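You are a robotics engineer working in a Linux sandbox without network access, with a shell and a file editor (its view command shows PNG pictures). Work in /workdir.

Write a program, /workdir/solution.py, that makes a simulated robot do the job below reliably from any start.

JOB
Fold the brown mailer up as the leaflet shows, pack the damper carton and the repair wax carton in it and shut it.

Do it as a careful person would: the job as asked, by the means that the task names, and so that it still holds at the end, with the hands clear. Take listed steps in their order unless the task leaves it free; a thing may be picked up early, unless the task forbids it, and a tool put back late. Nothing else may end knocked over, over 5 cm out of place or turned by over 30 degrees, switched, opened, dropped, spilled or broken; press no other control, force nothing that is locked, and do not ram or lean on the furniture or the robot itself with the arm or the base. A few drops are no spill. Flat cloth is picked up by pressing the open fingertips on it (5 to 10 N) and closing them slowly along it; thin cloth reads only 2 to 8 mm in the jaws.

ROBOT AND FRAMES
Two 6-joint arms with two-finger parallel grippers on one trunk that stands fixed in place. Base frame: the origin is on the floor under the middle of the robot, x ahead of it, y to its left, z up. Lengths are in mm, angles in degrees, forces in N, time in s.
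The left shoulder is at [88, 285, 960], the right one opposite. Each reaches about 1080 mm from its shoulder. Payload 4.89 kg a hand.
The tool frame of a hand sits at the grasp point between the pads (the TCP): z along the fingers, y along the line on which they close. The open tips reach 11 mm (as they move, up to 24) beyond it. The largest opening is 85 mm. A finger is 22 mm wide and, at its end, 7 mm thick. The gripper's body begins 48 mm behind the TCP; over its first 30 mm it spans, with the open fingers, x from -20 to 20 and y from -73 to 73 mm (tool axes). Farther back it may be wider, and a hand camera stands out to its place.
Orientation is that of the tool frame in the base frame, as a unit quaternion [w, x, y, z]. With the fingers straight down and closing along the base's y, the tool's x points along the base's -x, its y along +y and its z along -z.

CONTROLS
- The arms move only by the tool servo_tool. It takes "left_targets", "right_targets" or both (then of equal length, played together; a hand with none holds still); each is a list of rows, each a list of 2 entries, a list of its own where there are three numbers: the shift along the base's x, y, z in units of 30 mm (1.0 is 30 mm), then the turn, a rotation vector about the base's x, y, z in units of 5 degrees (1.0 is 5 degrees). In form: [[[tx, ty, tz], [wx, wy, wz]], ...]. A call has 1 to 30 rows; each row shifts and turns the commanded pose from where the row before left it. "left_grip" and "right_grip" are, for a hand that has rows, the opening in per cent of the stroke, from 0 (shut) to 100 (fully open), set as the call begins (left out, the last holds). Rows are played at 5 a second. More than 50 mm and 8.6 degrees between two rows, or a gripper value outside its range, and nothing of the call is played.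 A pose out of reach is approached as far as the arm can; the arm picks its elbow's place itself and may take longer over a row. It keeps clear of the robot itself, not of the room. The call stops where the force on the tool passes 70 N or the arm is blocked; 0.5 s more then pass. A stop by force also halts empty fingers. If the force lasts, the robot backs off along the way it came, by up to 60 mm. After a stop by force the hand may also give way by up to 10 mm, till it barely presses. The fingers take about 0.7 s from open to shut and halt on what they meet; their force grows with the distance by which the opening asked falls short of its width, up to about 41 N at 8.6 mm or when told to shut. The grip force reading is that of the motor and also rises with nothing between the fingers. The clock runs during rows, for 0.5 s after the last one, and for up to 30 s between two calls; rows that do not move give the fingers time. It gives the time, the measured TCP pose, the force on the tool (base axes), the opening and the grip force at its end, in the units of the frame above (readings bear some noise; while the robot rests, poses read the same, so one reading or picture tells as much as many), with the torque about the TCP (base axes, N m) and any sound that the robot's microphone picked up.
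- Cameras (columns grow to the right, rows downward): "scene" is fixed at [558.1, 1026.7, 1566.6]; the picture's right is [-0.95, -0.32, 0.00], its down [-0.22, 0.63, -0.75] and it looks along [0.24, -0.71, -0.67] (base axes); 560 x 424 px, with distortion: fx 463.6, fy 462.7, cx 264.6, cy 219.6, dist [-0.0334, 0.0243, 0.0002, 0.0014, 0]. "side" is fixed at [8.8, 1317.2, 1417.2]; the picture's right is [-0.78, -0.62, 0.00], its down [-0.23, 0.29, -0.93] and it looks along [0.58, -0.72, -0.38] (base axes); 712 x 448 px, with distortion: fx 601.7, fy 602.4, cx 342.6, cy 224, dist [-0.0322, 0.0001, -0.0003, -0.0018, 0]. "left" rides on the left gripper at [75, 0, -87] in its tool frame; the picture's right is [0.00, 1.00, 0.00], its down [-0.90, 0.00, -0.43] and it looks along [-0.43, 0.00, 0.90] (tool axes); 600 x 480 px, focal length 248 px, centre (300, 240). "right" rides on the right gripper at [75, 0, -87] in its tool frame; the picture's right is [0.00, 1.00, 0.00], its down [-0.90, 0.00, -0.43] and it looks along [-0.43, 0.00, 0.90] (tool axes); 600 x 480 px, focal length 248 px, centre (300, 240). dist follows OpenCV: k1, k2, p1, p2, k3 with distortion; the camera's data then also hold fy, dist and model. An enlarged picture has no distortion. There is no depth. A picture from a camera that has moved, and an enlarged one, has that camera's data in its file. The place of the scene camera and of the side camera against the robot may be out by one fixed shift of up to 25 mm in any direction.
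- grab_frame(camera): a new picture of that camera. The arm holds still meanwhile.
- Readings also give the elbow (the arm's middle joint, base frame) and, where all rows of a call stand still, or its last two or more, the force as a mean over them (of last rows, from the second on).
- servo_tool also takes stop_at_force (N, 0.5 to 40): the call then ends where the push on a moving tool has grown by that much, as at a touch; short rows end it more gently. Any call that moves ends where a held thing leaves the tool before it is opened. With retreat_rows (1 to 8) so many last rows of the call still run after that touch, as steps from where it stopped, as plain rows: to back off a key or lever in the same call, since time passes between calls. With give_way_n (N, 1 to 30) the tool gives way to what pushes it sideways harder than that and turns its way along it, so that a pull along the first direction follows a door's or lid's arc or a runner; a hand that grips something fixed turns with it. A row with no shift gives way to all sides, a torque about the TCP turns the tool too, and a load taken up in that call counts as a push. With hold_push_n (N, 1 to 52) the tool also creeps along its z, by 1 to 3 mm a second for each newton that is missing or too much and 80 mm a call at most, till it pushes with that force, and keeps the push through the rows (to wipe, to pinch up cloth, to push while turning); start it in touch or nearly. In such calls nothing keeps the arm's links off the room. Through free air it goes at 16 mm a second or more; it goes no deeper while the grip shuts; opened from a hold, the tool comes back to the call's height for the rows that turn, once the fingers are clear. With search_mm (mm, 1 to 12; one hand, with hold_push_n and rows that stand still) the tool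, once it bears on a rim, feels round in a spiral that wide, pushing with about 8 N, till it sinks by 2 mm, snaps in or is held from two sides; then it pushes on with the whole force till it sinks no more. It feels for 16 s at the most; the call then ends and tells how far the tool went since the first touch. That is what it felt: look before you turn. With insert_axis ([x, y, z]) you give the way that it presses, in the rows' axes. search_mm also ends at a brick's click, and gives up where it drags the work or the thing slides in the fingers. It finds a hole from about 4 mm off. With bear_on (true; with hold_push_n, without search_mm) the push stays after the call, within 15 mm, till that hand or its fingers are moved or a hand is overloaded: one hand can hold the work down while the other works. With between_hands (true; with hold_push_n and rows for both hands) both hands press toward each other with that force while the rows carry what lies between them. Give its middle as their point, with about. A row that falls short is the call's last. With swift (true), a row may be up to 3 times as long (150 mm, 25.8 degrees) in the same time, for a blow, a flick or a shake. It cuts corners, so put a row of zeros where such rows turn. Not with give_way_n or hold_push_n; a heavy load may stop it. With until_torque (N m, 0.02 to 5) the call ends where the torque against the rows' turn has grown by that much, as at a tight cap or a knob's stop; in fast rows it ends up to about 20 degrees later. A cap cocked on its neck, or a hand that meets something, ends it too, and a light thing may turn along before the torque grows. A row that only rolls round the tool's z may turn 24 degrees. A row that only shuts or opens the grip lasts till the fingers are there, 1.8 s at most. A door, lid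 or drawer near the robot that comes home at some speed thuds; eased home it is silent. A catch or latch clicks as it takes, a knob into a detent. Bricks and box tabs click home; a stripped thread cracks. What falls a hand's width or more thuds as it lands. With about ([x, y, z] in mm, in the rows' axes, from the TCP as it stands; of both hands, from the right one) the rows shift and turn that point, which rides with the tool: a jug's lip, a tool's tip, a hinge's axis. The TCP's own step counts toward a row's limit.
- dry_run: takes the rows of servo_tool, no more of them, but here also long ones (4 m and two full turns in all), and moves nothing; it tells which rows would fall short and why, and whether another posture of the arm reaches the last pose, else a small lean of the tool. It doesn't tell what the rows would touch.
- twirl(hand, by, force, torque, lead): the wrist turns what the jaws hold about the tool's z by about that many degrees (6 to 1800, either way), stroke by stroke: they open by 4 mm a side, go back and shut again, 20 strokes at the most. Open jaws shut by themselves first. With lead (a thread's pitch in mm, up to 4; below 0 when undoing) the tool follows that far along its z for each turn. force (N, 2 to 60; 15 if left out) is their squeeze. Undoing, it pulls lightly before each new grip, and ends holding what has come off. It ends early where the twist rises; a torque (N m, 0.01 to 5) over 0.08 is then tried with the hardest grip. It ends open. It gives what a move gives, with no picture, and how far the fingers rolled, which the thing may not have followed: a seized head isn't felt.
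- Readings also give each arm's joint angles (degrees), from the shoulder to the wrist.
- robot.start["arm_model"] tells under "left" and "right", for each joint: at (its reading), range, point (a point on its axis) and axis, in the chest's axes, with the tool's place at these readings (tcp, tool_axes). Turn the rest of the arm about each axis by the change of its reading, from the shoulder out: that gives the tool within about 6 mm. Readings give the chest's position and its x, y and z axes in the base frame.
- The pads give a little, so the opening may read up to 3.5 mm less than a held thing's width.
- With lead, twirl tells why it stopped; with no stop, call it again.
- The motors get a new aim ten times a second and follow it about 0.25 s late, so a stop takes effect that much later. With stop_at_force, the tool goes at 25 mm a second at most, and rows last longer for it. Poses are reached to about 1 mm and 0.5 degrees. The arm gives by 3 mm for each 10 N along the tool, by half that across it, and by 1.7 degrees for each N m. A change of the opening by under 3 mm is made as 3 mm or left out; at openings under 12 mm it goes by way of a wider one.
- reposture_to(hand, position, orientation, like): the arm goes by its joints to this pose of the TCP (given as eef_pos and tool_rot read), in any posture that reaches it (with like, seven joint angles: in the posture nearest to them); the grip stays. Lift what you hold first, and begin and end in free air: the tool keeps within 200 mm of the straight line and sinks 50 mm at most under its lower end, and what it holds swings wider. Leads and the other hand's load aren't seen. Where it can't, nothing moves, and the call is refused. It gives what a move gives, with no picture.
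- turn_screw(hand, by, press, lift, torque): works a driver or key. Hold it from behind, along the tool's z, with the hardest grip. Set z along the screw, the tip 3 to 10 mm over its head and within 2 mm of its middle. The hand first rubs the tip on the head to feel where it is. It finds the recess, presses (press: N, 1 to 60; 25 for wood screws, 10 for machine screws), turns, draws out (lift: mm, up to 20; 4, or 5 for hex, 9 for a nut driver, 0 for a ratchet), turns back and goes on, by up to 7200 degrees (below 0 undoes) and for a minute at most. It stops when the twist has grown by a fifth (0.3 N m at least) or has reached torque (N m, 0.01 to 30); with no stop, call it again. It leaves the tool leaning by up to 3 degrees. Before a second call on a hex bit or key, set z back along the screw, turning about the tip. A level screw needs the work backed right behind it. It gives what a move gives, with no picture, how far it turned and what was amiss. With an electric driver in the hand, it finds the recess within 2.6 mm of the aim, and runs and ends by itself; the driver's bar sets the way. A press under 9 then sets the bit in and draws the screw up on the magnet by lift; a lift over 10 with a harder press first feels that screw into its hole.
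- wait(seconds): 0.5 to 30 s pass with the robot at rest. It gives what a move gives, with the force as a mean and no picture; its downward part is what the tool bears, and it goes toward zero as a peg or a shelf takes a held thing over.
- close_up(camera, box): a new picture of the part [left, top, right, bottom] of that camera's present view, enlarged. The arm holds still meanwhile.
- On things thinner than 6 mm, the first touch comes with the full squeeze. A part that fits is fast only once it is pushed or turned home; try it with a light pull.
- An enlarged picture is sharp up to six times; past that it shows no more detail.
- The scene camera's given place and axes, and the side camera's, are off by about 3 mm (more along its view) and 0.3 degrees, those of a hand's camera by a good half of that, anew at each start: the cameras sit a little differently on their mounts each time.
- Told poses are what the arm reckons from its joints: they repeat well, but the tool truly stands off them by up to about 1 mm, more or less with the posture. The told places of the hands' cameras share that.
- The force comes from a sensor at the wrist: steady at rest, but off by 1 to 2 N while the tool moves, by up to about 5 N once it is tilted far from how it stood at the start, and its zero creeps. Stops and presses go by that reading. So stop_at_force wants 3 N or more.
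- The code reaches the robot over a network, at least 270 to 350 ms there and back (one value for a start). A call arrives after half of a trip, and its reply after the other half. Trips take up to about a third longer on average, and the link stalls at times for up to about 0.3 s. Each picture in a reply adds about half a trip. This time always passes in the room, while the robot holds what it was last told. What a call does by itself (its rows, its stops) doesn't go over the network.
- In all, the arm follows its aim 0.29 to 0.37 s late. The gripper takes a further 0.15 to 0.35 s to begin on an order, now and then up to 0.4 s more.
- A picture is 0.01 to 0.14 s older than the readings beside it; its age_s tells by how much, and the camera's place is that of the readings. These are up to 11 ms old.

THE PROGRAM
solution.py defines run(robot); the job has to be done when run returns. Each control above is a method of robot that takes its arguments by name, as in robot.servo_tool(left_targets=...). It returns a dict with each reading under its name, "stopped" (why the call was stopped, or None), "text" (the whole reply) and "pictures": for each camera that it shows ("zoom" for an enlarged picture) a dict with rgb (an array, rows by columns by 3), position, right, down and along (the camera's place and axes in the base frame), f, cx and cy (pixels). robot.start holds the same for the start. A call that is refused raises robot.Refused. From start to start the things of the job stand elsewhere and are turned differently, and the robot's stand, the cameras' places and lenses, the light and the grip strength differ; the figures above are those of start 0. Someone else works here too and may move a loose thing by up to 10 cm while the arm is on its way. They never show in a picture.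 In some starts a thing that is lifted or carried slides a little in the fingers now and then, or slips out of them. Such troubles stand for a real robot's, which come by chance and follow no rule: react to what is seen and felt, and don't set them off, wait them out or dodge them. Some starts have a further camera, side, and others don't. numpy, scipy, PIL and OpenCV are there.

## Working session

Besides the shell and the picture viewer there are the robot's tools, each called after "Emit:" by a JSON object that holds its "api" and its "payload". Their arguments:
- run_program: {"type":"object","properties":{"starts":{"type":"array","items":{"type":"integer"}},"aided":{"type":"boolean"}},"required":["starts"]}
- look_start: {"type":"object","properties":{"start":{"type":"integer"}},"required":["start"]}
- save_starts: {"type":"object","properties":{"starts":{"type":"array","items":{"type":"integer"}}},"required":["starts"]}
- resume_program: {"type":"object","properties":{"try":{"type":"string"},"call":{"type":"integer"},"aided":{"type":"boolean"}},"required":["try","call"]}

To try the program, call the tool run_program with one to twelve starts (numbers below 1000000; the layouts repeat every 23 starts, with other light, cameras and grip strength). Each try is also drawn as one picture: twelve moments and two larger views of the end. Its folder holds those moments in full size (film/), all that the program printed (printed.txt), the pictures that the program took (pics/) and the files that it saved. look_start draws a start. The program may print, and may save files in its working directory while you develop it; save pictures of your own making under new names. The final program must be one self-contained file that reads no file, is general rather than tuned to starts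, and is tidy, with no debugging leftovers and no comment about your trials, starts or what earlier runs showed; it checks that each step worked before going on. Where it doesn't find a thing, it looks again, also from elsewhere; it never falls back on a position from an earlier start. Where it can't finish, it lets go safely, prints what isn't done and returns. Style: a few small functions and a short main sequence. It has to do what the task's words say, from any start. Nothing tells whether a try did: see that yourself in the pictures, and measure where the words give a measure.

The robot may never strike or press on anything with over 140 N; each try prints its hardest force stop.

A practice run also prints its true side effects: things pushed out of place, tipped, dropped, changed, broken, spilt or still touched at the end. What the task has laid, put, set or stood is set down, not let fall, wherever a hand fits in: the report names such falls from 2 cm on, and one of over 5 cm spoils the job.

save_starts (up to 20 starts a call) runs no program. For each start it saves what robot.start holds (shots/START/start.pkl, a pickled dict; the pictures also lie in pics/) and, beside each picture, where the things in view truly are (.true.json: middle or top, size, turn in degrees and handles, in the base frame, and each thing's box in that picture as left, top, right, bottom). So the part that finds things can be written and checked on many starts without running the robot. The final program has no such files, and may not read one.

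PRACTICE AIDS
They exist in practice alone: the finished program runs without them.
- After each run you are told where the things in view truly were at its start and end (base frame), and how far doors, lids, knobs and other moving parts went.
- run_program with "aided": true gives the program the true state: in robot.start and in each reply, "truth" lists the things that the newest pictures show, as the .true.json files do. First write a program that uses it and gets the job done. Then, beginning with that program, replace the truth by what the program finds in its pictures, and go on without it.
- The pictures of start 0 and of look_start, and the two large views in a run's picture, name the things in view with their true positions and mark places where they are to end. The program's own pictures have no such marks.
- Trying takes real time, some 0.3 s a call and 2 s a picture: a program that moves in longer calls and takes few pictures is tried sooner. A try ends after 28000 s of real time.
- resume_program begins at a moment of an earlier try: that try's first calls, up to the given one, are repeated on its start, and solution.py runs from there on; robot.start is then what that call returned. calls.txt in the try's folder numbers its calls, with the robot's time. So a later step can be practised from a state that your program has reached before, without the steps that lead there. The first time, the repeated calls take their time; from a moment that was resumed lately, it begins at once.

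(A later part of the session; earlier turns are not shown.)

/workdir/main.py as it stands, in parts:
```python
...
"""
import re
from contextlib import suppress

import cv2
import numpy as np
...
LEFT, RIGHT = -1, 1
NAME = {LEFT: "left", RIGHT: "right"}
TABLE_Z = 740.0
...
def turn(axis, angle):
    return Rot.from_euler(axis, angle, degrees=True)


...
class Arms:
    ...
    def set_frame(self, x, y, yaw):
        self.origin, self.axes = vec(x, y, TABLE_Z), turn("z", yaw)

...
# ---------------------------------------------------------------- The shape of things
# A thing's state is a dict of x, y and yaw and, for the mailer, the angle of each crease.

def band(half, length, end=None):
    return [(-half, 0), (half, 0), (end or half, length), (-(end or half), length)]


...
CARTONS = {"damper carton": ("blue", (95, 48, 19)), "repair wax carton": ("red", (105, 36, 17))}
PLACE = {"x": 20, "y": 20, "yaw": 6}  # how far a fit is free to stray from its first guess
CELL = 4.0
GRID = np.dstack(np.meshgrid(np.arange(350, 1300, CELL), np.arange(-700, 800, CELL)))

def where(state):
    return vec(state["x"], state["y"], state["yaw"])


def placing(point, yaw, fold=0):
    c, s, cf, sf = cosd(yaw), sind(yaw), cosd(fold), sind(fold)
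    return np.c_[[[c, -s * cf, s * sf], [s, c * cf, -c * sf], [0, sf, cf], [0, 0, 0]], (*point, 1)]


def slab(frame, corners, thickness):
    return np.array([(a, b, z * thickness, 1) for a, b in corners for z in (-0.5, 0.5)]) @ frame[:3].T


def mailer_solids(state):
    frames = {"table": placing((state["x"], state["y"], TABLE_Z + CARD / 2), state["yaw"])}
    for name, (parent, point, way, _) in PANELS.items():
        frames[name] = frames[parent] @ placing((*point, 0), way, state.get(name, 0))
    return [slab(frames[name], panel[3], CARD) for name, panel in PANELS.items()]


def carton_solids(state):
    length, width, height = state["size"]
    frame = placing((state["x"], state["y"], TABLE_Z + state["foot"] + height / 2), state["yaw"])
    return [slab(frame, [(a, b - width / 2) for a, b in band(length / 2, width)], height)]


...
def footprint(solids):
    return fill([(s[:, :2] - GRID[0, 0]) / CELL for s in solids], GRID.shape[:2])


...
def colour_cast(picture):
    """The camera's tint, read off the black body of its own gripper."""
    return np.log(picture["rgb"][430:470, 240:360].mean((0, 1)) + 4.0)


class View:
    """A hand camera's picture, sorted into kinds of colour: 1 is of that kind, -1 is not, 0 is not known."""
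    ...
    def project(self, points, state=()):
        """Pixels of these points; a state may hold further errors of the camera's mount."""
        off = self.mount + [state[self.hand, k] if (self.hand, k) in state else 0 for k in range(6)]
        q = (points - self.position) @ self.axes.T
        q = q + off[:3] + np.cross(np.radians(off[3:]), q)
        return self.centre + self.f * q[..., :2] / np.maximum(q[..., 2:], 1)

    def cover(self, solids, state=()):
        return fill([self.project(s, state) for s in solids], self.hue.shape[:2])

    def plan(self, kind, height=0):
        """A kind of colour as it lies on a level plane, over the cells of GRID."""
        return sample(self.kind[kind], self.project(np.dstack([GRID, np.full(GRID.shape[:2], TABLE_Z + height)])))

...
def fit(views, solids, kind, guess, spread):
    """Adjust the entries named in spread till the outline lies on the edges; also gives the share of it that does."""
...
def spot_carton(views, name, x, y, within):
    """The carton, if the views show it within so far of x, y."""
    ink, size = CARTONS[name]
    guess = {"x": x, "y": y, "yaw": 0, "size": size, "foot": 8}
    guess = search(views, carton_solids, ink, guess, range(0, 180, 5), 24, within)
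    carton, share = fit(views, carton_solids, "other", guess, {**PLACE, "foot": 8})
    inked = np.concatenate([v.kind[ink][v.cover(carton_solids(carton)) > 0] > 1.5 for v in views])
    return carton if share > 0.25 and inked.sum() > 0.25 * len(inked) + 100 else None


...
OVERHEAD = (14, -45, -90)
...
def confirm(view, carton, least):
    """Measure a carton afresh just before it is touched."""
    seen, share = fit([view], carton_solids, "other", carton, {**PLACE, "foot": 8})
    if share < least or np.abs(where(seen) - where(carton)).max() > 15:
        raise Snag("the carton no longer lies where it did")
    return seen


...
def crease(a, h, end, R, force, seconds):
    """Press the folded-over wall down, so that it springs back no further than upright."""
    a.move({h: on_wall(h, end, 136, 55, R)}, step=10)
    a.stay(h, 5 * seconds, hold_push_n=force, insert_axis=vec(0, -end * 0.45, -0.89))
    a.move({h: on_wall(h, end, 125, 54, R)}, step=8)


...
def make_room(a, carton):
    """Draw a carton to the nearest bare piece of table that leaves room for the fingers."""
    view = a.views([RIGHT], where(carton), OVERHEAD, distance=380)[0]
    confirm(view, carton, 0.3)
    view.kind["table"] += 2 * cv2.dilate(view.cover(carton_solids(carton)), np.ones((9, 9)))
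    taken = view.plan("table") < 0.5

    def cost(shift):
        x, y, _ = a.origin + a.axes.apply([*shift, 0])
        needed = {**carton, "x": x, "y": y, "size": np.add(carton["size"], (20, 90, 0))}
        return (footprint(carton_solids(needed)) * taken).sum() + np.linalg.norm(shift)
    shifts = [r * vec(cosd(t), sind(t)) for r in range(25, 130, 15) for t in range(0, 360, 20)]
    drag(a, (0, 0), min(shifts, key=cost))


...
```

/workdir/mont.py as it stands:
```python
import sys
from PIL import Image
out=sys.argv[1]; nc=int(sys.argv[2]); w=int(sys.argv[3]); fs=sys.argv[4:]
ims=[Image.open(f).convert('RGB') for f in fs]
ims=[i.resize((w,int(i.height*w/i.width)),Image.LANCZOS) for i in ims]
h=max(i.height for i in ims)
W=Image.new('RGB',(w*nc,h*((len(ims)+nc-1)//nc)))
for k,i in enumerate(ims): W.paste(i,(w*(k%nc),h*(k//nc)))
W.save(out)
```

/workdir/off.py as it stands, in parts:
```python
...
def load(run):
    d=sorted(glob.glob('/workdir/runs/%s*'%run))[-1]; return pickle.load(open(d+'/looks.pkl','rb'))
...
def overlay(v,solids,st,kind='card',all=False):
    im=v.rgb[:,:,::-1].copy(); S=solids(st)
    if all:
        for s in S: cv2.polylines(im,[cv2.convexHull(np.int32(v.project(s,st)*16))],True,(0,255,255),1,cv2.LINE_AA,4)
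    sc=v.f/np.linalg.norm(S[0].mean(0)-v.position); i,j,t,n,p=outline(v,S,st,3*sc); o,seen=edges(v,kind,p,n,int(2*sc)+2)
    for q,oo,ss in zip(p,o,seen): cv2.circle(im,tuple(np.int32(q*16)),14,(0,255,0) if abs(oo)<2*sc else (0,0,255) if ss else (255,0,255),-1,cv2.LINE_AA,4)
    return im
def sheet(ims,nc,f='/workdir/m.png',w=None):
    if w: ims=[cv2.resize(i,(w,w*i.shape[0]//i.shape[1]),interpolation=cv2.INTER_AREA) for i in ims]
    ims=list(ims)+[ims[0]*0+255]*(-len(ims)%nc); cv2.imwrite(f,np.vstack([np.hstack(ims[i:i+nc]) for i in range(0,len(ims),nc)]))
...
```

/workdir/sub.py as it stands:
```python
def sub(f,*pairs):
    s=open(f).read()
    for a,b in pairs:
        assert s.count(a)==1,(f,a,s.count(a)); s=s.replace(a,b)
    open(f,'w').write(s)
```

```bash
cd /workdir; ls runs/061_start123/pics/*.png | sed 's/.*\///;s/_zoom.png//' | tr '\n' ' '; cat off.py; cat dev.py
```

```text
000_left.png 000_right.png 000_scene.png 000_side.png 002 003 006 007 009 010 013 014 017 018 020 022 030 031 034 035 055 056 058 060 079 080 084 085 101 102 105 106 124 125 129 130 148 149 153 154 173 174 178 179 201 202 205 206 222 223 226 227 249 250 252 253 255 257 260 264 265 267 269 274 282 283 286 288 290 294 295 297 299 304 305 307 309 313 314 316 319 323 324 326 328 332 333 336 338 342 343 345 347 351 353 355 357 361 362 364 366 371 372 374 376 380 381 383 385 390 391 393 395 """offline replay of looks"""
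import pickle,glob,sys,os,time
exec(''.join(open('/workdir/'+f).read() for f in('main.py','dev.py')))
class R_:
    def __init__(s,T): s.T=T
def load(run):
    d=sorted(glob.glob('/workdir/runs/%s*'%run))[-1]; return pickle.load(open(d+'/looks.pkl','rb'))
def mk(rec):
    p=dict(rec['pic']); p['rgb']=cv2.imdecode(p['png'],1); v=View(p,rec['hand'],rec['cast'],rec.get('mount',np.zeros(6)).copy()); v.rgb=p["rgb"]; v.rec=0; return v
def truth(rec): return true_state(R_(rec['T']))
def overlay(v,solids,st,kind='card',all=False):
    im=v.rgb[:,:,::-1].copy(); S=solids(st)
    if all:
        for s in S: cv2.polylines(im,[cv2.convexHull(np.int32(v.project(s,st)*16))],True,(0,255,255),1,cv2.LINE_AA,4)
    sc=v.f/np.linalg.norm(S[0].mean(0)-v.position); i,j,t,n,p=outline(v,S,st,3*sc); o,seen=edges(v,kind,p,n,int(2*sc)+2)
    for q,oo,ss in zip(p,o,seen): cv2.circle(im,tuple(np.int32(q*16)),14,(0,255,0) if abs(oo)<2*sc else (0,0,255) if ss else (255,0,255),-1,cv2.LINE_AA,4)
    return im
def sheet(ims,nc,f='/workdir/m.png',w=None):
    if w: ims=[cv2.resize(i,(w,w*i.shape[0]//i.shape[1]),interpolation=cv2.INTER_AREA) for i in ims]
    ims=list(ims)+[ims[0]*0+255]*(-len(ims)%nc); cv2.imwrite(f,np.vstack([np.hstack(ims[i:i+nc]) for i in range(0,len(ims),nc)]))
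def err(m,t):
    e=where(m)-where(t); e[:2]=turn('z',-t['yaw']).apply([e[0],e[1],0])[:2]
    return '%.1f,%.1f,%.1f '%tuple(e)+' '.join('%s%.0f(%+.0f)'%(SHORT[k],t[k],m.get(k,0)-t[k]) for k in SHORT if k in t and abs(m.get(k,0)-t[k])>3)

# ---- development only
import pickle, sys
class Spy:
    def __init__(s,robot):
        s.r=robot; s.start=robot.start; s.Refused=robot.Refused; s.T={}; s.log=[]; s.n=0; s.tag=''; s.a=None; s.out=open('trace.txt','w'); s.prev={}; s.cur=[]; s.note(robot.start)
    def note(s,r):
        s.cur=[]
        for t in r.get('truth') or []: s.T[t['name'].replace('brown mailer ','')]=t; s.cur.append(t['name'].replace('brown mailer ',''))
        if 'left_eef_pos' in r: s.rd=r; s.log.append((s.n,s.tag,{k:v for k,v in r.items() if k.startswith(('left_','right_','time'))},dict(s.T)))
    def __getattr__(s,n):
        def f(**k):
            fr=sys._getframe(1)
            while 'self' in fr.f_locals and fr.f_back: fr=fr.f_back
            s.tag=fr.f_code.co_name
            r=getattr(s.r,n)(**k); s.n+=1; s.note(r); msg=''
            if n in('servo_tool','reposture_to'):
                x=[l for l in r['text'].split('\n') if not l.startswith(('time','left_','right_','chest','left joints','right joints')) and l.strip()]
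                msg=' | '.join(x)
                msg=re.sub(r'stops so far: [^|]*\|? ?','',msg)
                if 'as much as was asked' in msg or ('hold_push_n' in k and not r['stopped'] and 'sound' not in msg and 'short' not in msg): msg=''
                if r.get('heard') and 'heard' not in msg: msg='heard: '+r['heard']+' '+msg
            s.line(n,k,msg)
            return r
        return f
    def line(s,n,k,msg):
        a=s.a; f=lambda v:','.join('%.0f'%x for x in v).replace('-0','0'); t='%d %s'%(s.n,s.tag[:12])
        if a is not None and n in('servo_tool','reposture_to','wait'):
            keep=a.last; a.last=s.rd
            for h in NAME:
                F=a.axes.inv().apply(a.last[NAME[h]+'_force'])
                if NAME[h]+'_targets' in k or np.linalg.norm(F)>2.5: t+=' %s(%s)'%(NAME[h][0].upper(),f(a.at(h)))+('w%.0f'%a.width(h) if a.width(h)>1 else '')+('F'+f(F) if np.linalg.norm(F)>1.8 else '')
            a.last=keep
        m=s.T.get('brown mailer'); now={abbr(n):round(x['now']) for n,x in s.T.items() if 'now' in x}
        if m and a is not None: now['M']=f(a.axes.inv().apply(np.array(m['centre'])-a.origin))+'y%.0ft%.0f'%((m['yaw']-a.axes.as_euler('zyx',degrees=True)[0]+180)%360-180,m.get('tilt',0))
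        for c in('damper carton','repair wax carton'):
            if c in s.T and a is not None and s.T[c]['centre']!=s.prev.get(c): s.prev[c]=s.T[c]['centre']; t+=' %s:%s y%.0f t%s'%(c[:3],f(a.axes.inv().apply(np.array(s.T[c]['centre'])-a.origin)),s.T[c]['yaw']-a.axes.as_euler('zyx',degrees=True)[0],s.T[c].get('tilt',0))
        t+=' '+' '.join('%s=%s'%kv for kv in now.items() if s.prev.get(kv[0],0)!=kv[1]); s.prev.update(now)
        s.out.write(t+(' !'+msg[:150] if msg else '')+'\n'); s.out.flush()
    def save(s): pickle.dump(s.log,open('log.pkl','wb')); pickle.dump((REC,LOOKS),open('looks.pkl','wb'))
def true_pose(T):
    c=np.array(T['brown mailer']['centre']); y=T['brown mailer']['yaw']
    a,b=T.get('left outer wall'),T.get('right outer wall')
    if a and b:
        d=np.array(b['pivot'])-a['pivot']; yy=np.degrees(np.arctan2(d[1],d[0])); cc=(np.array(b['pivot'])+a['pivot'])/2
        if abs(yy-y)<.8 and np.linalg.norm((cc-c)[:2])<1.5: y=yy; c=(c+2*cc)/3
    return c[0],c[1],y
FAR={(752,47),(759,68),(787,192),(732,288),(729,207),(769,134),(780,240),(750,272),(776,98)}
def true_edge(T):
    c=T['brown mailer']['centre']; return 625 if any(abs(c[0]-x)+abs(c[1]-y)<4 for x,y in FAR) else 575
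def abbr(n): return ''.join(w[0] for w in n.split())
SPY=[]; _run=run; _init=Worker.__init__
def init(self,robot):
    robot.a=None
    if 'left' not in robot.start.get('pictures',{}) or 'right' not in robot.start['pictures']:
        robot.start=dict(robot.start); robot.start['pictures']={n:robot.grab_frame(camera=n)['pictures'][n] for n in('left','right')}
    robot.start.setdefault('arm_model',{'right':{'point':[[60,-420,960]]},'left':{'point':[[60,420,960]]}})
    _init(self,robot); robot.a=self
def resume(a,r,edge,place,**angles):
    a.edge=edge; a.place=vec(*place); a.room=np.full(GRID.shape[:2],99.); a.views(NAME,place,VIEWPOINTS[0])
    a.mailer={k:v for k,v in true_state(r).items() if k in PLACE or k in('back','lid') or abs(v)>3}; a.mailer.update({k:angles[v] for k,v in SHORT.items() if v in angles}); look(a)
Worker.__init__=init
def run(robot):
    r=Spy(robot); SPY[:]=[r]
    try: main(Worker(r),r) if 'main' in globals() else _run(r)
    finally: r.save()
KEYS={'front wall':'front','back wall':'back','lid':'lid','tuck flap':'flap'}
for _h,_n in NAME.items():
    KEYS.update({_n+' front ear':('front ear',_h),_n+' back ear':('back ear',_h),_n+' lid wing':('wing',_h),_n+' outer wall':('outer',_h),_n+' wall top':('top',_h),_n+' inner wall':('inner',_h)})
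SHORT={v:abbr(k) for k,v in KEYS.items()}
def true_state(r):
    st=dict(zip(PLACE,true_pose(r.T))); st.update({KEYS[k]:v['now'] for k,v in r.T.items() if k in KEYS}); return st
REC=[]
_view=Worker.view
def view(self,h,box=WIDE):
    r=self.robot; p=r.close_up(camera=NAME[h],box=box)['pictures']['zoom']; v=View(p,h,self.cast[h],self.mount[h])
    q={k:x for k,x in p.items() if k!='rgb'}; q['png']=cv2.imencode('.png',p['rgb'])[1]
    v.rec=len(REC); REC.append(dict(pic=q,hand=h,cast=self.cast[h],n=r.n,T=dict(r.T),cur=list(r.cur),mount=self.mount[h],mailer=dict(self.mailer or {}))); return v
Worker.view=view
LOOKS=[]
_locate=locate
def locate(views,state,worked):
    out=_locate(views,state,worked); LOOKS.append(dict(views=[v.rec for v in views],state=dict(state),worked=list(worked),out=(dict(out[0]),out[1]))); return out
def report(a,tag,fix=False):
    r=a.robot
    if 'brown mailer' not in r.T: say(r,r.n,tag,np.round(where(a.mailer),1),{SHORT[k]:round(v) for k,v in a.mailer.items() if k in SHORT}); return
    t=true_state(r); m=a.mailer; e=where(m)-where(t); e[:2]=turn('z',-t['yaw']).apply([e[0],e[1],0])[:2]
    say(r,r.n,tag,'err %.1f,%.1f,%.1f'%tuple(e),'q%.2f'%(LOOKS[-1]['out'][1] if LOOKS else 0),' '.join('%s%.0f'%(SHORT[k],t[k])+('(%+.0f)'%(m.get(k,0)-t[k]) if abs(m.get(k,0)-t[k])>3 else '') for k in SHORT if k in t and (abs(t[k])>3 or abs(m.get(k,0))>3)))
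    if fix: m.update({k:v for k,v in t.items() if k in m or k in PLACE}); a.set_frame(*where(t))
def true_carton(r,name):
    t=r.T[name]; c=t['centre']; yaw=t['yaw']
    if vec(cosd(yaw),sind(yaw))@(vec(60,-420)-c[:2])<0: yaw+=180
    return c[0],c[1],yaw,t['size'],c[2]+t['size'][2]/2-TABLE_Z
def angles(r): return {abbr(k):round(v['now']) for k,v in r.T.items() if 'now' in v and abs(v['now'])>2}
def say(r,*x): r.out.write('# '+' '.join(map(str,x))+'\n'); r.out.flush()
_look=look
def look(a,worked=()):
    try: return _look(a,worked)
    finally: report(a,'look')
_map=map_table
def map_table(a,views):
    _map(a,views); report(a,'survey edge %.1f'%a.edge)
_choose=choose_place
def choose_place(a,*x,**k): _choose(a,*x,**k); say(a.robot,'place',np.round(a.place),'%.0f'%crowding(a,a.place,k['zone']))
_find=find_carton
def find_carton(a,name,spot):
    c=_find(a,name,spot); r=a.robot; t=r.T.get(name)
    say(r,r.n,name[:6],np.round(where(c)),'err %.1f,%.1f,%.1f y%.1f t%s'%(c['x']-t['centre'][0],c['y']-t['centre'][1],c['foot']+c['size'][2]/2+740-t['centre'][2],(c['yaw']-t['yaw']+90)%180-90,t['tilt']) if t else ''); return c
_spot=spot_carton
def spot_carton(views,name,x,y,within):
    c=_spot(views,name,x,y,within); r=SPY[0] if SPY else None
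    if r and within<100:
        t=r.T.get(name); say(r,r.n,'inbox',name[:6],None if c is None else (np.round(where(c)),round(c['foot'])),'err %.1f,%.1f,%.1f y%.1f t%s'%(c['x']-t['centre'][0],c['y']-t['centre'][1],c['foot']+c['size'][2]/2+740-t['centre'][2],(c['yaw']-t['yaw']+90)%180-90,t['tilt']) if t and c else '')
    return c
_check=check_place
def check_place(a):
    global fit
    f0=fit; got=[]
    def f1(*x): got.append(f0(*x)); return got[-1]
    fit=f1
    try: _check(a)
    finally: fit=f0; say(a.robot,a.robot.n,'check',len(REC)-2,sys._getframe(1).f_code.co_name,' | '.join('%s q%.2f'%(np.round(where(s)-where(a.mailer),1),q) for s,q in got))
```

```bash
cd /workdir && P=runs/061_start123/pics; python3 mont.py m.png 4 400 $P/255_zoom.png $P/257_zoom.png $P/260_zoom.png $P/267_zoom.png $P/269_zoom.png $P/274_zoom.png $P/286_zoom.png $P/288_zoom.png $P/290_zoom.png $P/297_zoom.png $P/299_zoom.png $P/309_zoom.png
```

```text
(no output)
```

View /workdir/m.png

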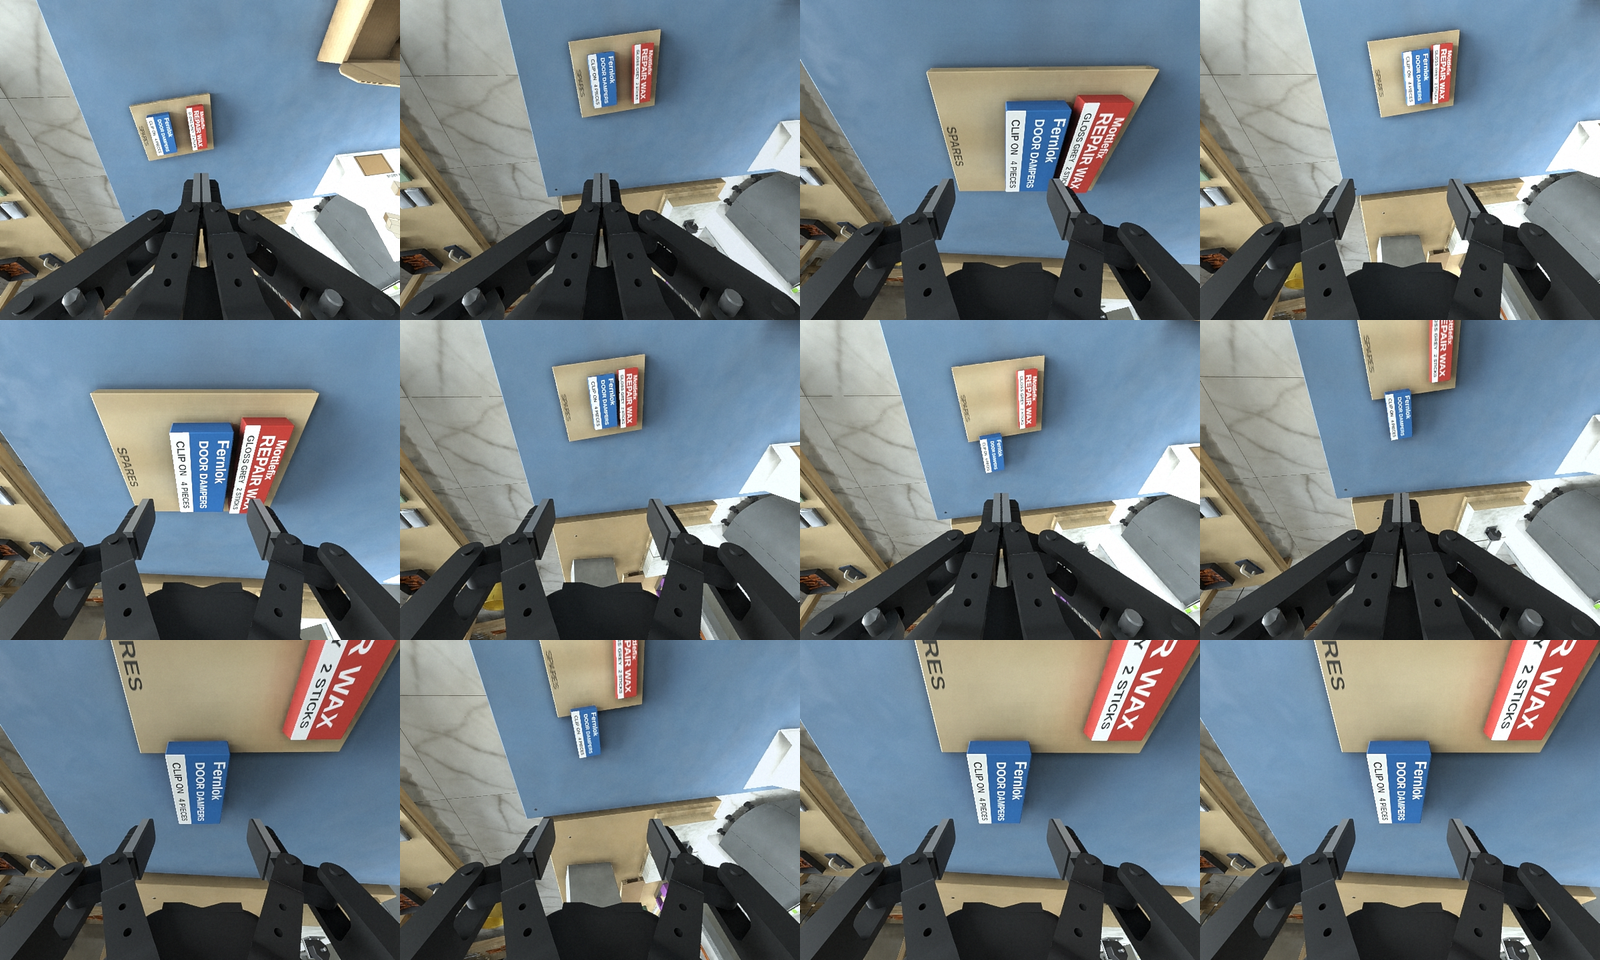

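```bash
cd /workdir && cp main.py old/main061.py
cat runs/061_start123/pics/290_zoom.json; cat > w5.py <<'EOF'
exec(open('off.py').read())
import json
from PIL import Image
def pic(run,n,h=RIGHT):
    d=sorted(glob.glob('/workdir/runs/%s*'%run))[-1]+'/pics/'
    p=json.load(open(d+'%03d_zoom.json'%n)); p['rgb']=np.array(Image.open(d+'%03d_zoom.png'%n).convert('RGB'))
    cast=colour_cast({'rgb':np.array(Image.open(d+'000_%s.png'%NAME[h]).convert('RGB'))})
    v=View(p,h,cast,np.zeros(6)); v.rgb=p['rgb']; return v
EOF
python3 - <<'EOF'
exec(open('w5.py').read())
ims=[]
for run,far,near,xy in (('061_start123',288,290,(971,-249)),('060_start118',299,301,(860,-50))):
    v=pic(run,far); c=spot_carton([v],'damper carton',*xy,300); print(c, fit([v],carton_solids,'other',c,{**PLACE,'foot':8})[1]); ims.append(overlay(v,carton_solids,c,'other',True))
    v=pic(run,near); s,q=fit([v],carton_solids,'other',c,{**PLACE,'foot':8}); print(s,q); ims.append(overlay(v,carton_solids,s,'other',True))
sheet(ims,2,w=700)
EOF
```

```text
{"position": [871.5, -259.3, 880.9], "right": [-0.1164, 0.9932, 0.0016], "down": [0.7435, 0.086, 0.6633], "along": [0.6586, 0.0784, -0.7484], "f": 248.0, "cx": 300.0, "cy": 240.0, "age_s": 0.05}{'x': np.float64(972.8338238390025), 'y': np.float64(-246.57249640969562), 'yaw': np.float64(6.88255670139584), 'size': (95, 48, 19), 'foot': np.float64(-5.390166941427218)} 0.8090909090909091
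{'x': np.float64(979.7879791789467), 'y': np.float64(-248.17619427879032), 'yaw': np.float64(8.105144064201214), 'size': (95, 48, 19), 'foot': np.float64(-10.432081252643863)} 0.4157303370786517
{'x': np.float64(880.4252780576132), 'y': np.float64(-59.312547595661194), 'yaw': np.float64(28.649539742398673), 'size': (95, 48, 19), 'foot': np.float64(-0.9092538627831241)} 0.6371681415929203
{'x': np.float64(887.3633357967997), 'y': np.float64(-54.70955026030588), 'yaw': np.float64(27.653693156915114), 'size': (95, 48, 19), 'foot': np.float64(-7.69688373715397)} 0.5125
```

View /workdir/m.png

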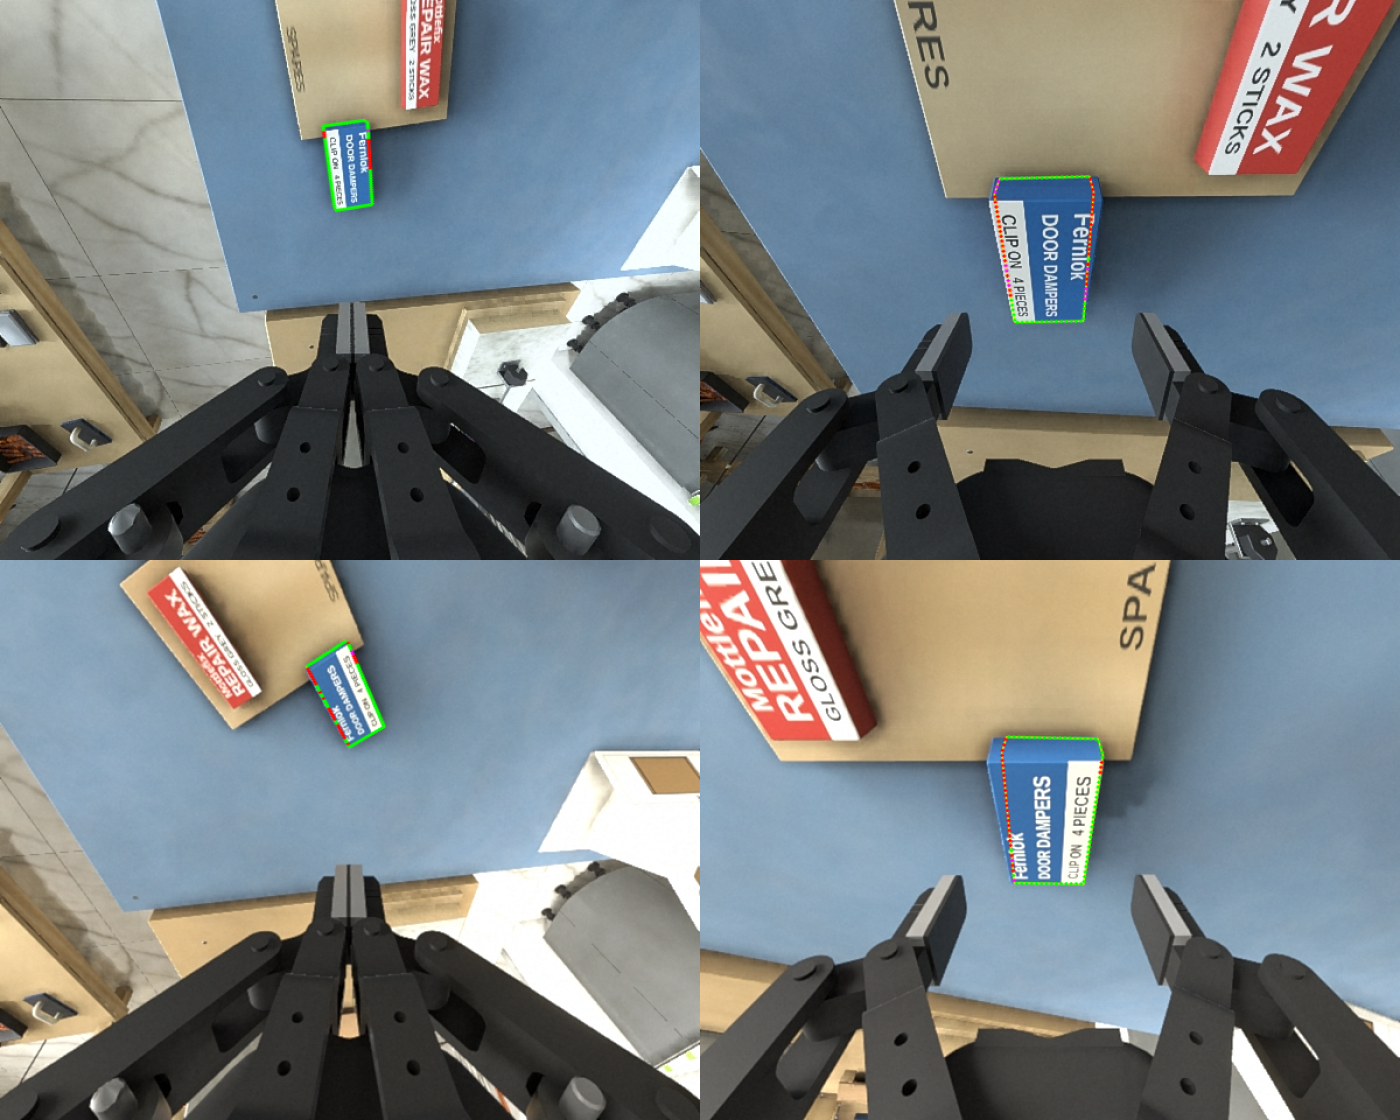

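```bash
cd /workdir && cat sub.py && python3 - <<'EOF'
from sub import sub
EOF
python3 - <<'EOF'
exec(open('w5.py').read())
d=sorted(glob.glob('runs/05[589]*')); print(d)
REC,LOOKS=pickle.load(open(d[0]+'/looks.pkl','rb'))
print(len(REC)); r=REC[-20]; print(r.keys()); print(r['T'].get('damper carton'))
EOF
```

```text
def sub(f,*pairs):
    s=open(f).read()
    for a,b in pairs:
        assert s.count(a)==1,(f,a,s.count(a)); s=s.replace(a,b)
    open(f,'w').write(s)
['runs/055_start1', 'runs/055_start10', 'runs/055_start13', 'runs/055_start14', 'runs/055_start15', 'runs/055_start18', 'runs/055_start22', 'runs/055_start7', 'runs/058_start32', 'runs/058_start34', 'runs/058_start36', 'runs/058_start40', 'runs/058_start42', 'runs/058_start43', 'runs/058_start44', 'runs/058_start45', 'runs/059_start53', 'runs/059_start55', 'runs/059_start56', 'runs/059_start58', 'runs/059_start63', 'runs/059_start66']
63
dict_keys(['pic', 'hand', 'cast', 'n', 'T', 'cur', 'mount', 'mailer'])
{'name': 'damper carton', 'centre': [694.0, 178.0, 752.0], 'size': [95.0, 48.0, 19.0], 'yaw': -91.0, 'tilt': 0, 'foot_top_z': [743.0, 762.0]}
```

```bash
cd /workdir && python3 - <<'EOF'
from sub import sub
sub('main.py',
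("import re\nfrom contextlib import suppress\n","import re\nfrom contextlib import suppress\nfrom itertools import product\n"),
("# A thing's state is a dict of x, y and yaw and, for the mailer, the angle of each crease.\n",
 "# A thing's state is a dict of x, y and yaw, with the angle of each crease or a carton's height and tilt.\n"),
("""PLACE = {"x": 20, "y": 20, "yaw": 6}  # how far a fit is free to stray from its first guess
""","""PLACE = {"x": 20, "y": 20, "yaw": 6}  # how far a fit is free to stray from its first guess
LIE = {**PLACE, "foot": 8, "tilt x": 3, "tilt y": 3}
"""),
("""    length, width, height = state["size"]
    frame = placing((state["x"], state["y"], TABLE_Z + state["foot"] + height / 2), state["yaw"])
    return [slab(frame, [(a, b - width / 2) for a, b in band(length / 2, width)], height)]
""","""    R = turn("zyx", [state.get(k, 0) for k in ("yaw", "tilt y", "tilt x")])
    corners = np.array(list(product((-0.5, 0.5), repeat=3))) * state["size"]
    return [R.apply(corners) + (state["x"], state["y"], TABLE_Z + state["foot"] + state["size"][2] / 2)]
"""),
("""fit(views, carton_solids, "other", guess, {**PLACE, "foot": 8})""","""fit(views, carton_solids, "other", guess, LIE)"""),
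("""fit([view], carton_solids, "other", carton, {**PLACE, "foot": 8})""","""fit([view], carton_solids, "other", carton, LIE)"""),
)
EOF
cat > w6.py <<'EOF'
exec(open('w5.py').read())
from multiprocessing import Pool
def fmt(c): return '%.1f %.1f y%.1f foot %.1f tilt %.1f %.1f'%(c['x'],c['y'],c['yaw'],c['foot'],c.get('tilt x',0),c.get('tilt y',0))
def job(d):
    REC,LOOKS=pickle.load(open(d+'/looks.pkl','rb')); out=[]
    for i,r in enumerate(REC):
        p=r['pic']
        if r['hand']!=RIGHT or i==0: continue
        z=p['position'][2]-740
        for name in CARTONS:
            t=r['T'].get(name); t0=REC[i-1]['T'].get(name)
            if not t or not t0 or REC[i-1]['hand']!=RIGHT: continue
            al=np.array(p['right']); dd=np.array(t['centre'])-p['position']
            if z<190 and abs(dd@al)<8 and np.linalg.norm(dd)<230 and np.linalg.norm(np.subtract(t['centre'],t0['centre']))<3 and REC[i-1]['pic']['position'][2]>1050:
                v0,v=mk(REC[i-1]),mk(r); row=[]
                for s in (0.01,2,3,6):
                    LIE['tilt x']=LIE['tilt y']=s
                    c=spot_carton([v0],name,*t['centre'][:2],300)
                    if not c: row.append([np.nan]*12); continue
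                    s2,q=fit([v],carton_solids,'other',c,LIE)
                    def e(c):
                        x=turn('z',-t['yaw']).apply([c['x']-t['centre'][0],c['y']-t['centre'][1],0])
                        return [x[0],x[1],c['foot']+c['size'][2]/2+740-t['centre'][2],(c['yaw']-t['yaw']+90)%180-90,np.hypot(c['tilt x'],c['tilt y'])-t['tilt']]
                    row.append(e(c)+e(s2)+[q,np.abs(where(c)-where(s2)).max()])
                out.append((d,name,t['tilt'],np.array(row)))
    return out
if __name__=='__main__':
    for run,far,near,xy in (('061_start123',288,290,(971,-249)),('060_start118',299,301,(860,-50))):
        for s in (0.01,2,3,6):
            LIE['tilt x']=LIE['tilt y']=s
            v=pic(run,far); c=spot_carton([v],'damper carton',*xy,300)
            v=pic(run,near); s2,q=fit([v],carton_solids,'other',c,LIE); print(s,fmt(c),'|',fmt(s2),'q%.2f'%q)
    R=[x for o in Pool(6).map(job,sorted(glob.glob('runs/05[4589]*'))) for x in o]
    print(len(R),[ (r[0][5:],r[2]) for r in R if r[2]>1])
    np.set_printoptions(precision=1,suppress=True,linewidth=200)
    A=np.array([r[3] for r in R]); print('mean');print(np.nanmean(A,0)); print('max'); print(np.nanmax(np.abs(A),0)); print('min q',np.nanmin(A[...,10],0).round(2).tolist(),np.isnan(A[...,0]).sum(0))
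EOF
nproc; python3 w6.py
```

```text
2
0.01 972.8 -246.6 y6.9 foot -5.4 tilt -0.0 0.0 | 979.8 -248.2 y8.1 foot -10.4 tilt -0.0 0.0 q0.42
2 972.8 -246.5 y6.8 foot -4.5 tilt -1.7 1.1 | 974.5 -248.4 y7.3 foot -0.9 tilt -2.2 7.1 q0.94
3 972.7 -246.4 y6.9 foot -3.6 tilt -3.1 2.8 | 973.6 -248.5 y7.3 foot 0.6 tilt -2.5 8.1 q0.94
6 971.7 -247.2 y7.5 foot 2.8 tilt -3.4 8.7 | 972.6 -248.6 y7.4 foot 2.1 tilt -2.1 8.8 q0.94
0.01 880.4 -59.3 y28.6 foot -0.9 tilt 0.0 0.0 | 887.4 -54.7 y27.6 foot -7.7 tilt -0.0 0.0 q0.51
2 880.3 -59.2 y28.7 foot -0.2 tilt -0.1 1.0 | 883.8 -58.8 y29.1 foot 1.5 tilt -3.3 6.4 q0.94
3 880.3 -59.2 y28.9 foot 0.6 tilt -0.2 2.3 | 882.7 -59.3 y29.1 foot 3.4 tilt -4.0 7.4 q0.94
6 880.3 -59.5 y29.4 foot 5.2 tilt -2.4 9.5 | 881.7 -59.8 y29.1 foot 5.3 tilt -4.3 8.0 q0.94
51 [('054_start9', 19)]
mean
[[ 0.8 -0.6 -5.   0.  -0.4  0.6 -0.3 -4.1  0.1 -0.4  0.9  2.2]
 [ 0.8 -0.6 -4.7  0.1  0.3  0.3 -0.3 -3.6  0.1  0.4  0.9  2. ]
 [ 0.7 -0.6 -4.5  0.1  1.   0.3 -0.4 -3.5  0.1  0.7  0.9  1.9]
 [ 0.7 -0.6 -3.9  0.2  2.9  0.2 -0.4 -3.3  0.1  1.2  0.9  1.9]]
max
[[ 8.1  4.3 14.8  1.9 19.   8.2  2.2 18.2  1.5 19.   0.9  8.5]
 [ 7.6  4.3 13.   2.  18.5  8.3  2.2 18.8  1.9 16.9  0.9  8.1]
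 [ 6.5  4.3 10.1  2.1 17.9  7.   2.2 15.8  1.9 14.4  0.9  7.3]
 [ 5.3  4.1  9.4  2.1 16.6  5.5  2.3 12.6  1.  12.2  0.9  6.1]]
min q [0.28, 0.32, 0.56, 0.65] [0 0 0 0]
```

```bash
cd /workdir && python3 - <<'EOF'
from sub import sub
sub('main.py',
('''"tilt x": 3, "tilt y": 3}''','''"tilt x": 6, "tilt y": 6}'''),
('''    """Draw a carton to the nearest bare piece of table that leaves room for the fingers."""
    view = a.views([RIGHT], where(carton), OVERHEAD, distance=380)[0]
    confirm(view, carton, 0.3)
    view.kind["table"] += 2 * cv2.dilate(view.cover(carton_solids(carton)), np.ones((9, 9)))
    taken = view.plan("table") < 0.5

    def cost(shift):
        x, y, _ = a.origin + a.axes.apply([*shift, 0])
        needed = {**carton, "x": x, "y": y, "size": np.add(carton["size"], (20, 90, 0))}
        return (footprint(carton_solids(needed)) * taken).sum() + np.linalg.norm(shift)
''','''    """Draw a carton along the board or the table that it lies on, till there is room for the fingers."""
    view = a.views([RIGHT], where(carton), OVERHEAD, distance=380)[0]
    carton = confirm(view, carton, 0.3)
    kind = "card" if carton["foot"] > 2 else "table"
    view.kind[kind] += 2 * cv2.dilate(view.cover(carton_solids(carton)), np.ones((9, 9)))
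    beyond = (view.plan(kind, carton["foot"]) < 0.5) | (footprint(mailer_solids(a.mailer)) > 0)
    taken = beyond & (view.plan("table", carton["foot"]) < 0.5)

    def cost(shift):
        x, y, _ = a.origin + a.axes.apply([*shift, 0])
        own, needed = [footprint(carton_solids({**carton, "x": x, "y": y, "size": np.add(carton["size"], more)}))
                       for more in (0, (20, 80, 0))]
        return (own * beyond + needed * taken).sum() + np.linalg.norm(shift)
'''))
EOF
grep -l make_room runs/*/trace.txt
cat > w7.py <<'EOF'
exec(open('w5.py').read())
class A(Arms):
    def __init__(s,v): s.v=v; s.mailer={'x':662,'y':180,'yaw':-90,'back':90,'front':90,**{(k,h):90 for h in NAME for k in('outer','top','inner','front ear','back ear')}}
    def views(s,hands,spot,*x,**k): s.set_frame(*spot[:2],-90); return [s.v]
got=[]
def drag(a,start,end): got.append(a.origin+a.axes.apply([*end,0])); print('shift',np.round(end))
ims=[]
def test(v,name,xy):
    c=spot_carton([v],name,*xy,300); print({k:np.round(x,1).tolist() for k,x in c.items()})
    make_room(A(v),c); im=v.rgb[:,:,::-1].copy()
    for s,col in ((c,(0,255,255)),({**c,'x':got[-1][0],'y':got[-1][1]},(0,255,0))):
        cv2.polylines(im,[cv2.convexHull(np.int32(v.project(carton_solids(s)[0])*16))],True,col,1,cv2.LINE_AA,4)
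    ims.append(im)
test(pic('061_start123',274),'damper carton',(860,-230))
test(pic('060_start118',285),'damper carton',(810,-150))
test(pic('061_start123',288),'damper carton',(971,-249))
test(pic('060_start118',299),'damper carton',(880,-59))
test(pic('061_start123',274),'repair wax carton',(860,-180))
test(pic('060_start118',285),'repair wax carton',(830,-190))
sheet(ims,3,w=520)
EOF
python3 w7.py
```

```text
runs/054_start9/trace.txt
{'x': 860.2, 'y': -229.7, 'yaw': 7.3, 'size': [95, 48, 19], 'foot': 7.2, 'tilt x': -2.9, 'tilt y': -1.4}
shift [40.  0.]
{'x': 808.1, 'y': -147.9, 'yaw': 29.4, 'size': [95, 48, 19], 'foot': 10.2, 'tilt x': -0.4, 'tilt y': 1.8}
shift [-31. -26.]
{'x': 971.7, 'y': -247.2, 'yaw': 7.5, 'size': [95, 48, 19], 'foot': 2.8, 'tilt x': -3.4, 'tilt y': 8.7}
shift [  4. -25.]
{'x': 880.3, 'y': -59.5, 'yaw': 29.4, 'size': [95, 48, 19], 'foot': 5.2, 'tilt x': -2.5, 'tilt y': 9.4}
shift [  4. -25.]
{'x': 855.2, 'y': -177.3, 'yaw': 7.8, 'size': [105, 36, 17], 'foot': 6.4, 'tilt x': -2.2, 'tilt y': 3.0}
shift [-13. -22.]
{'x': 832.5, 'y': -191.6, 'yaw': 29.2, 'size': [105, 36, 17], 'foot': 9.9, 'tilt x': 1.7, 'tilt y': 2.4}
shift [19. 16.]
```

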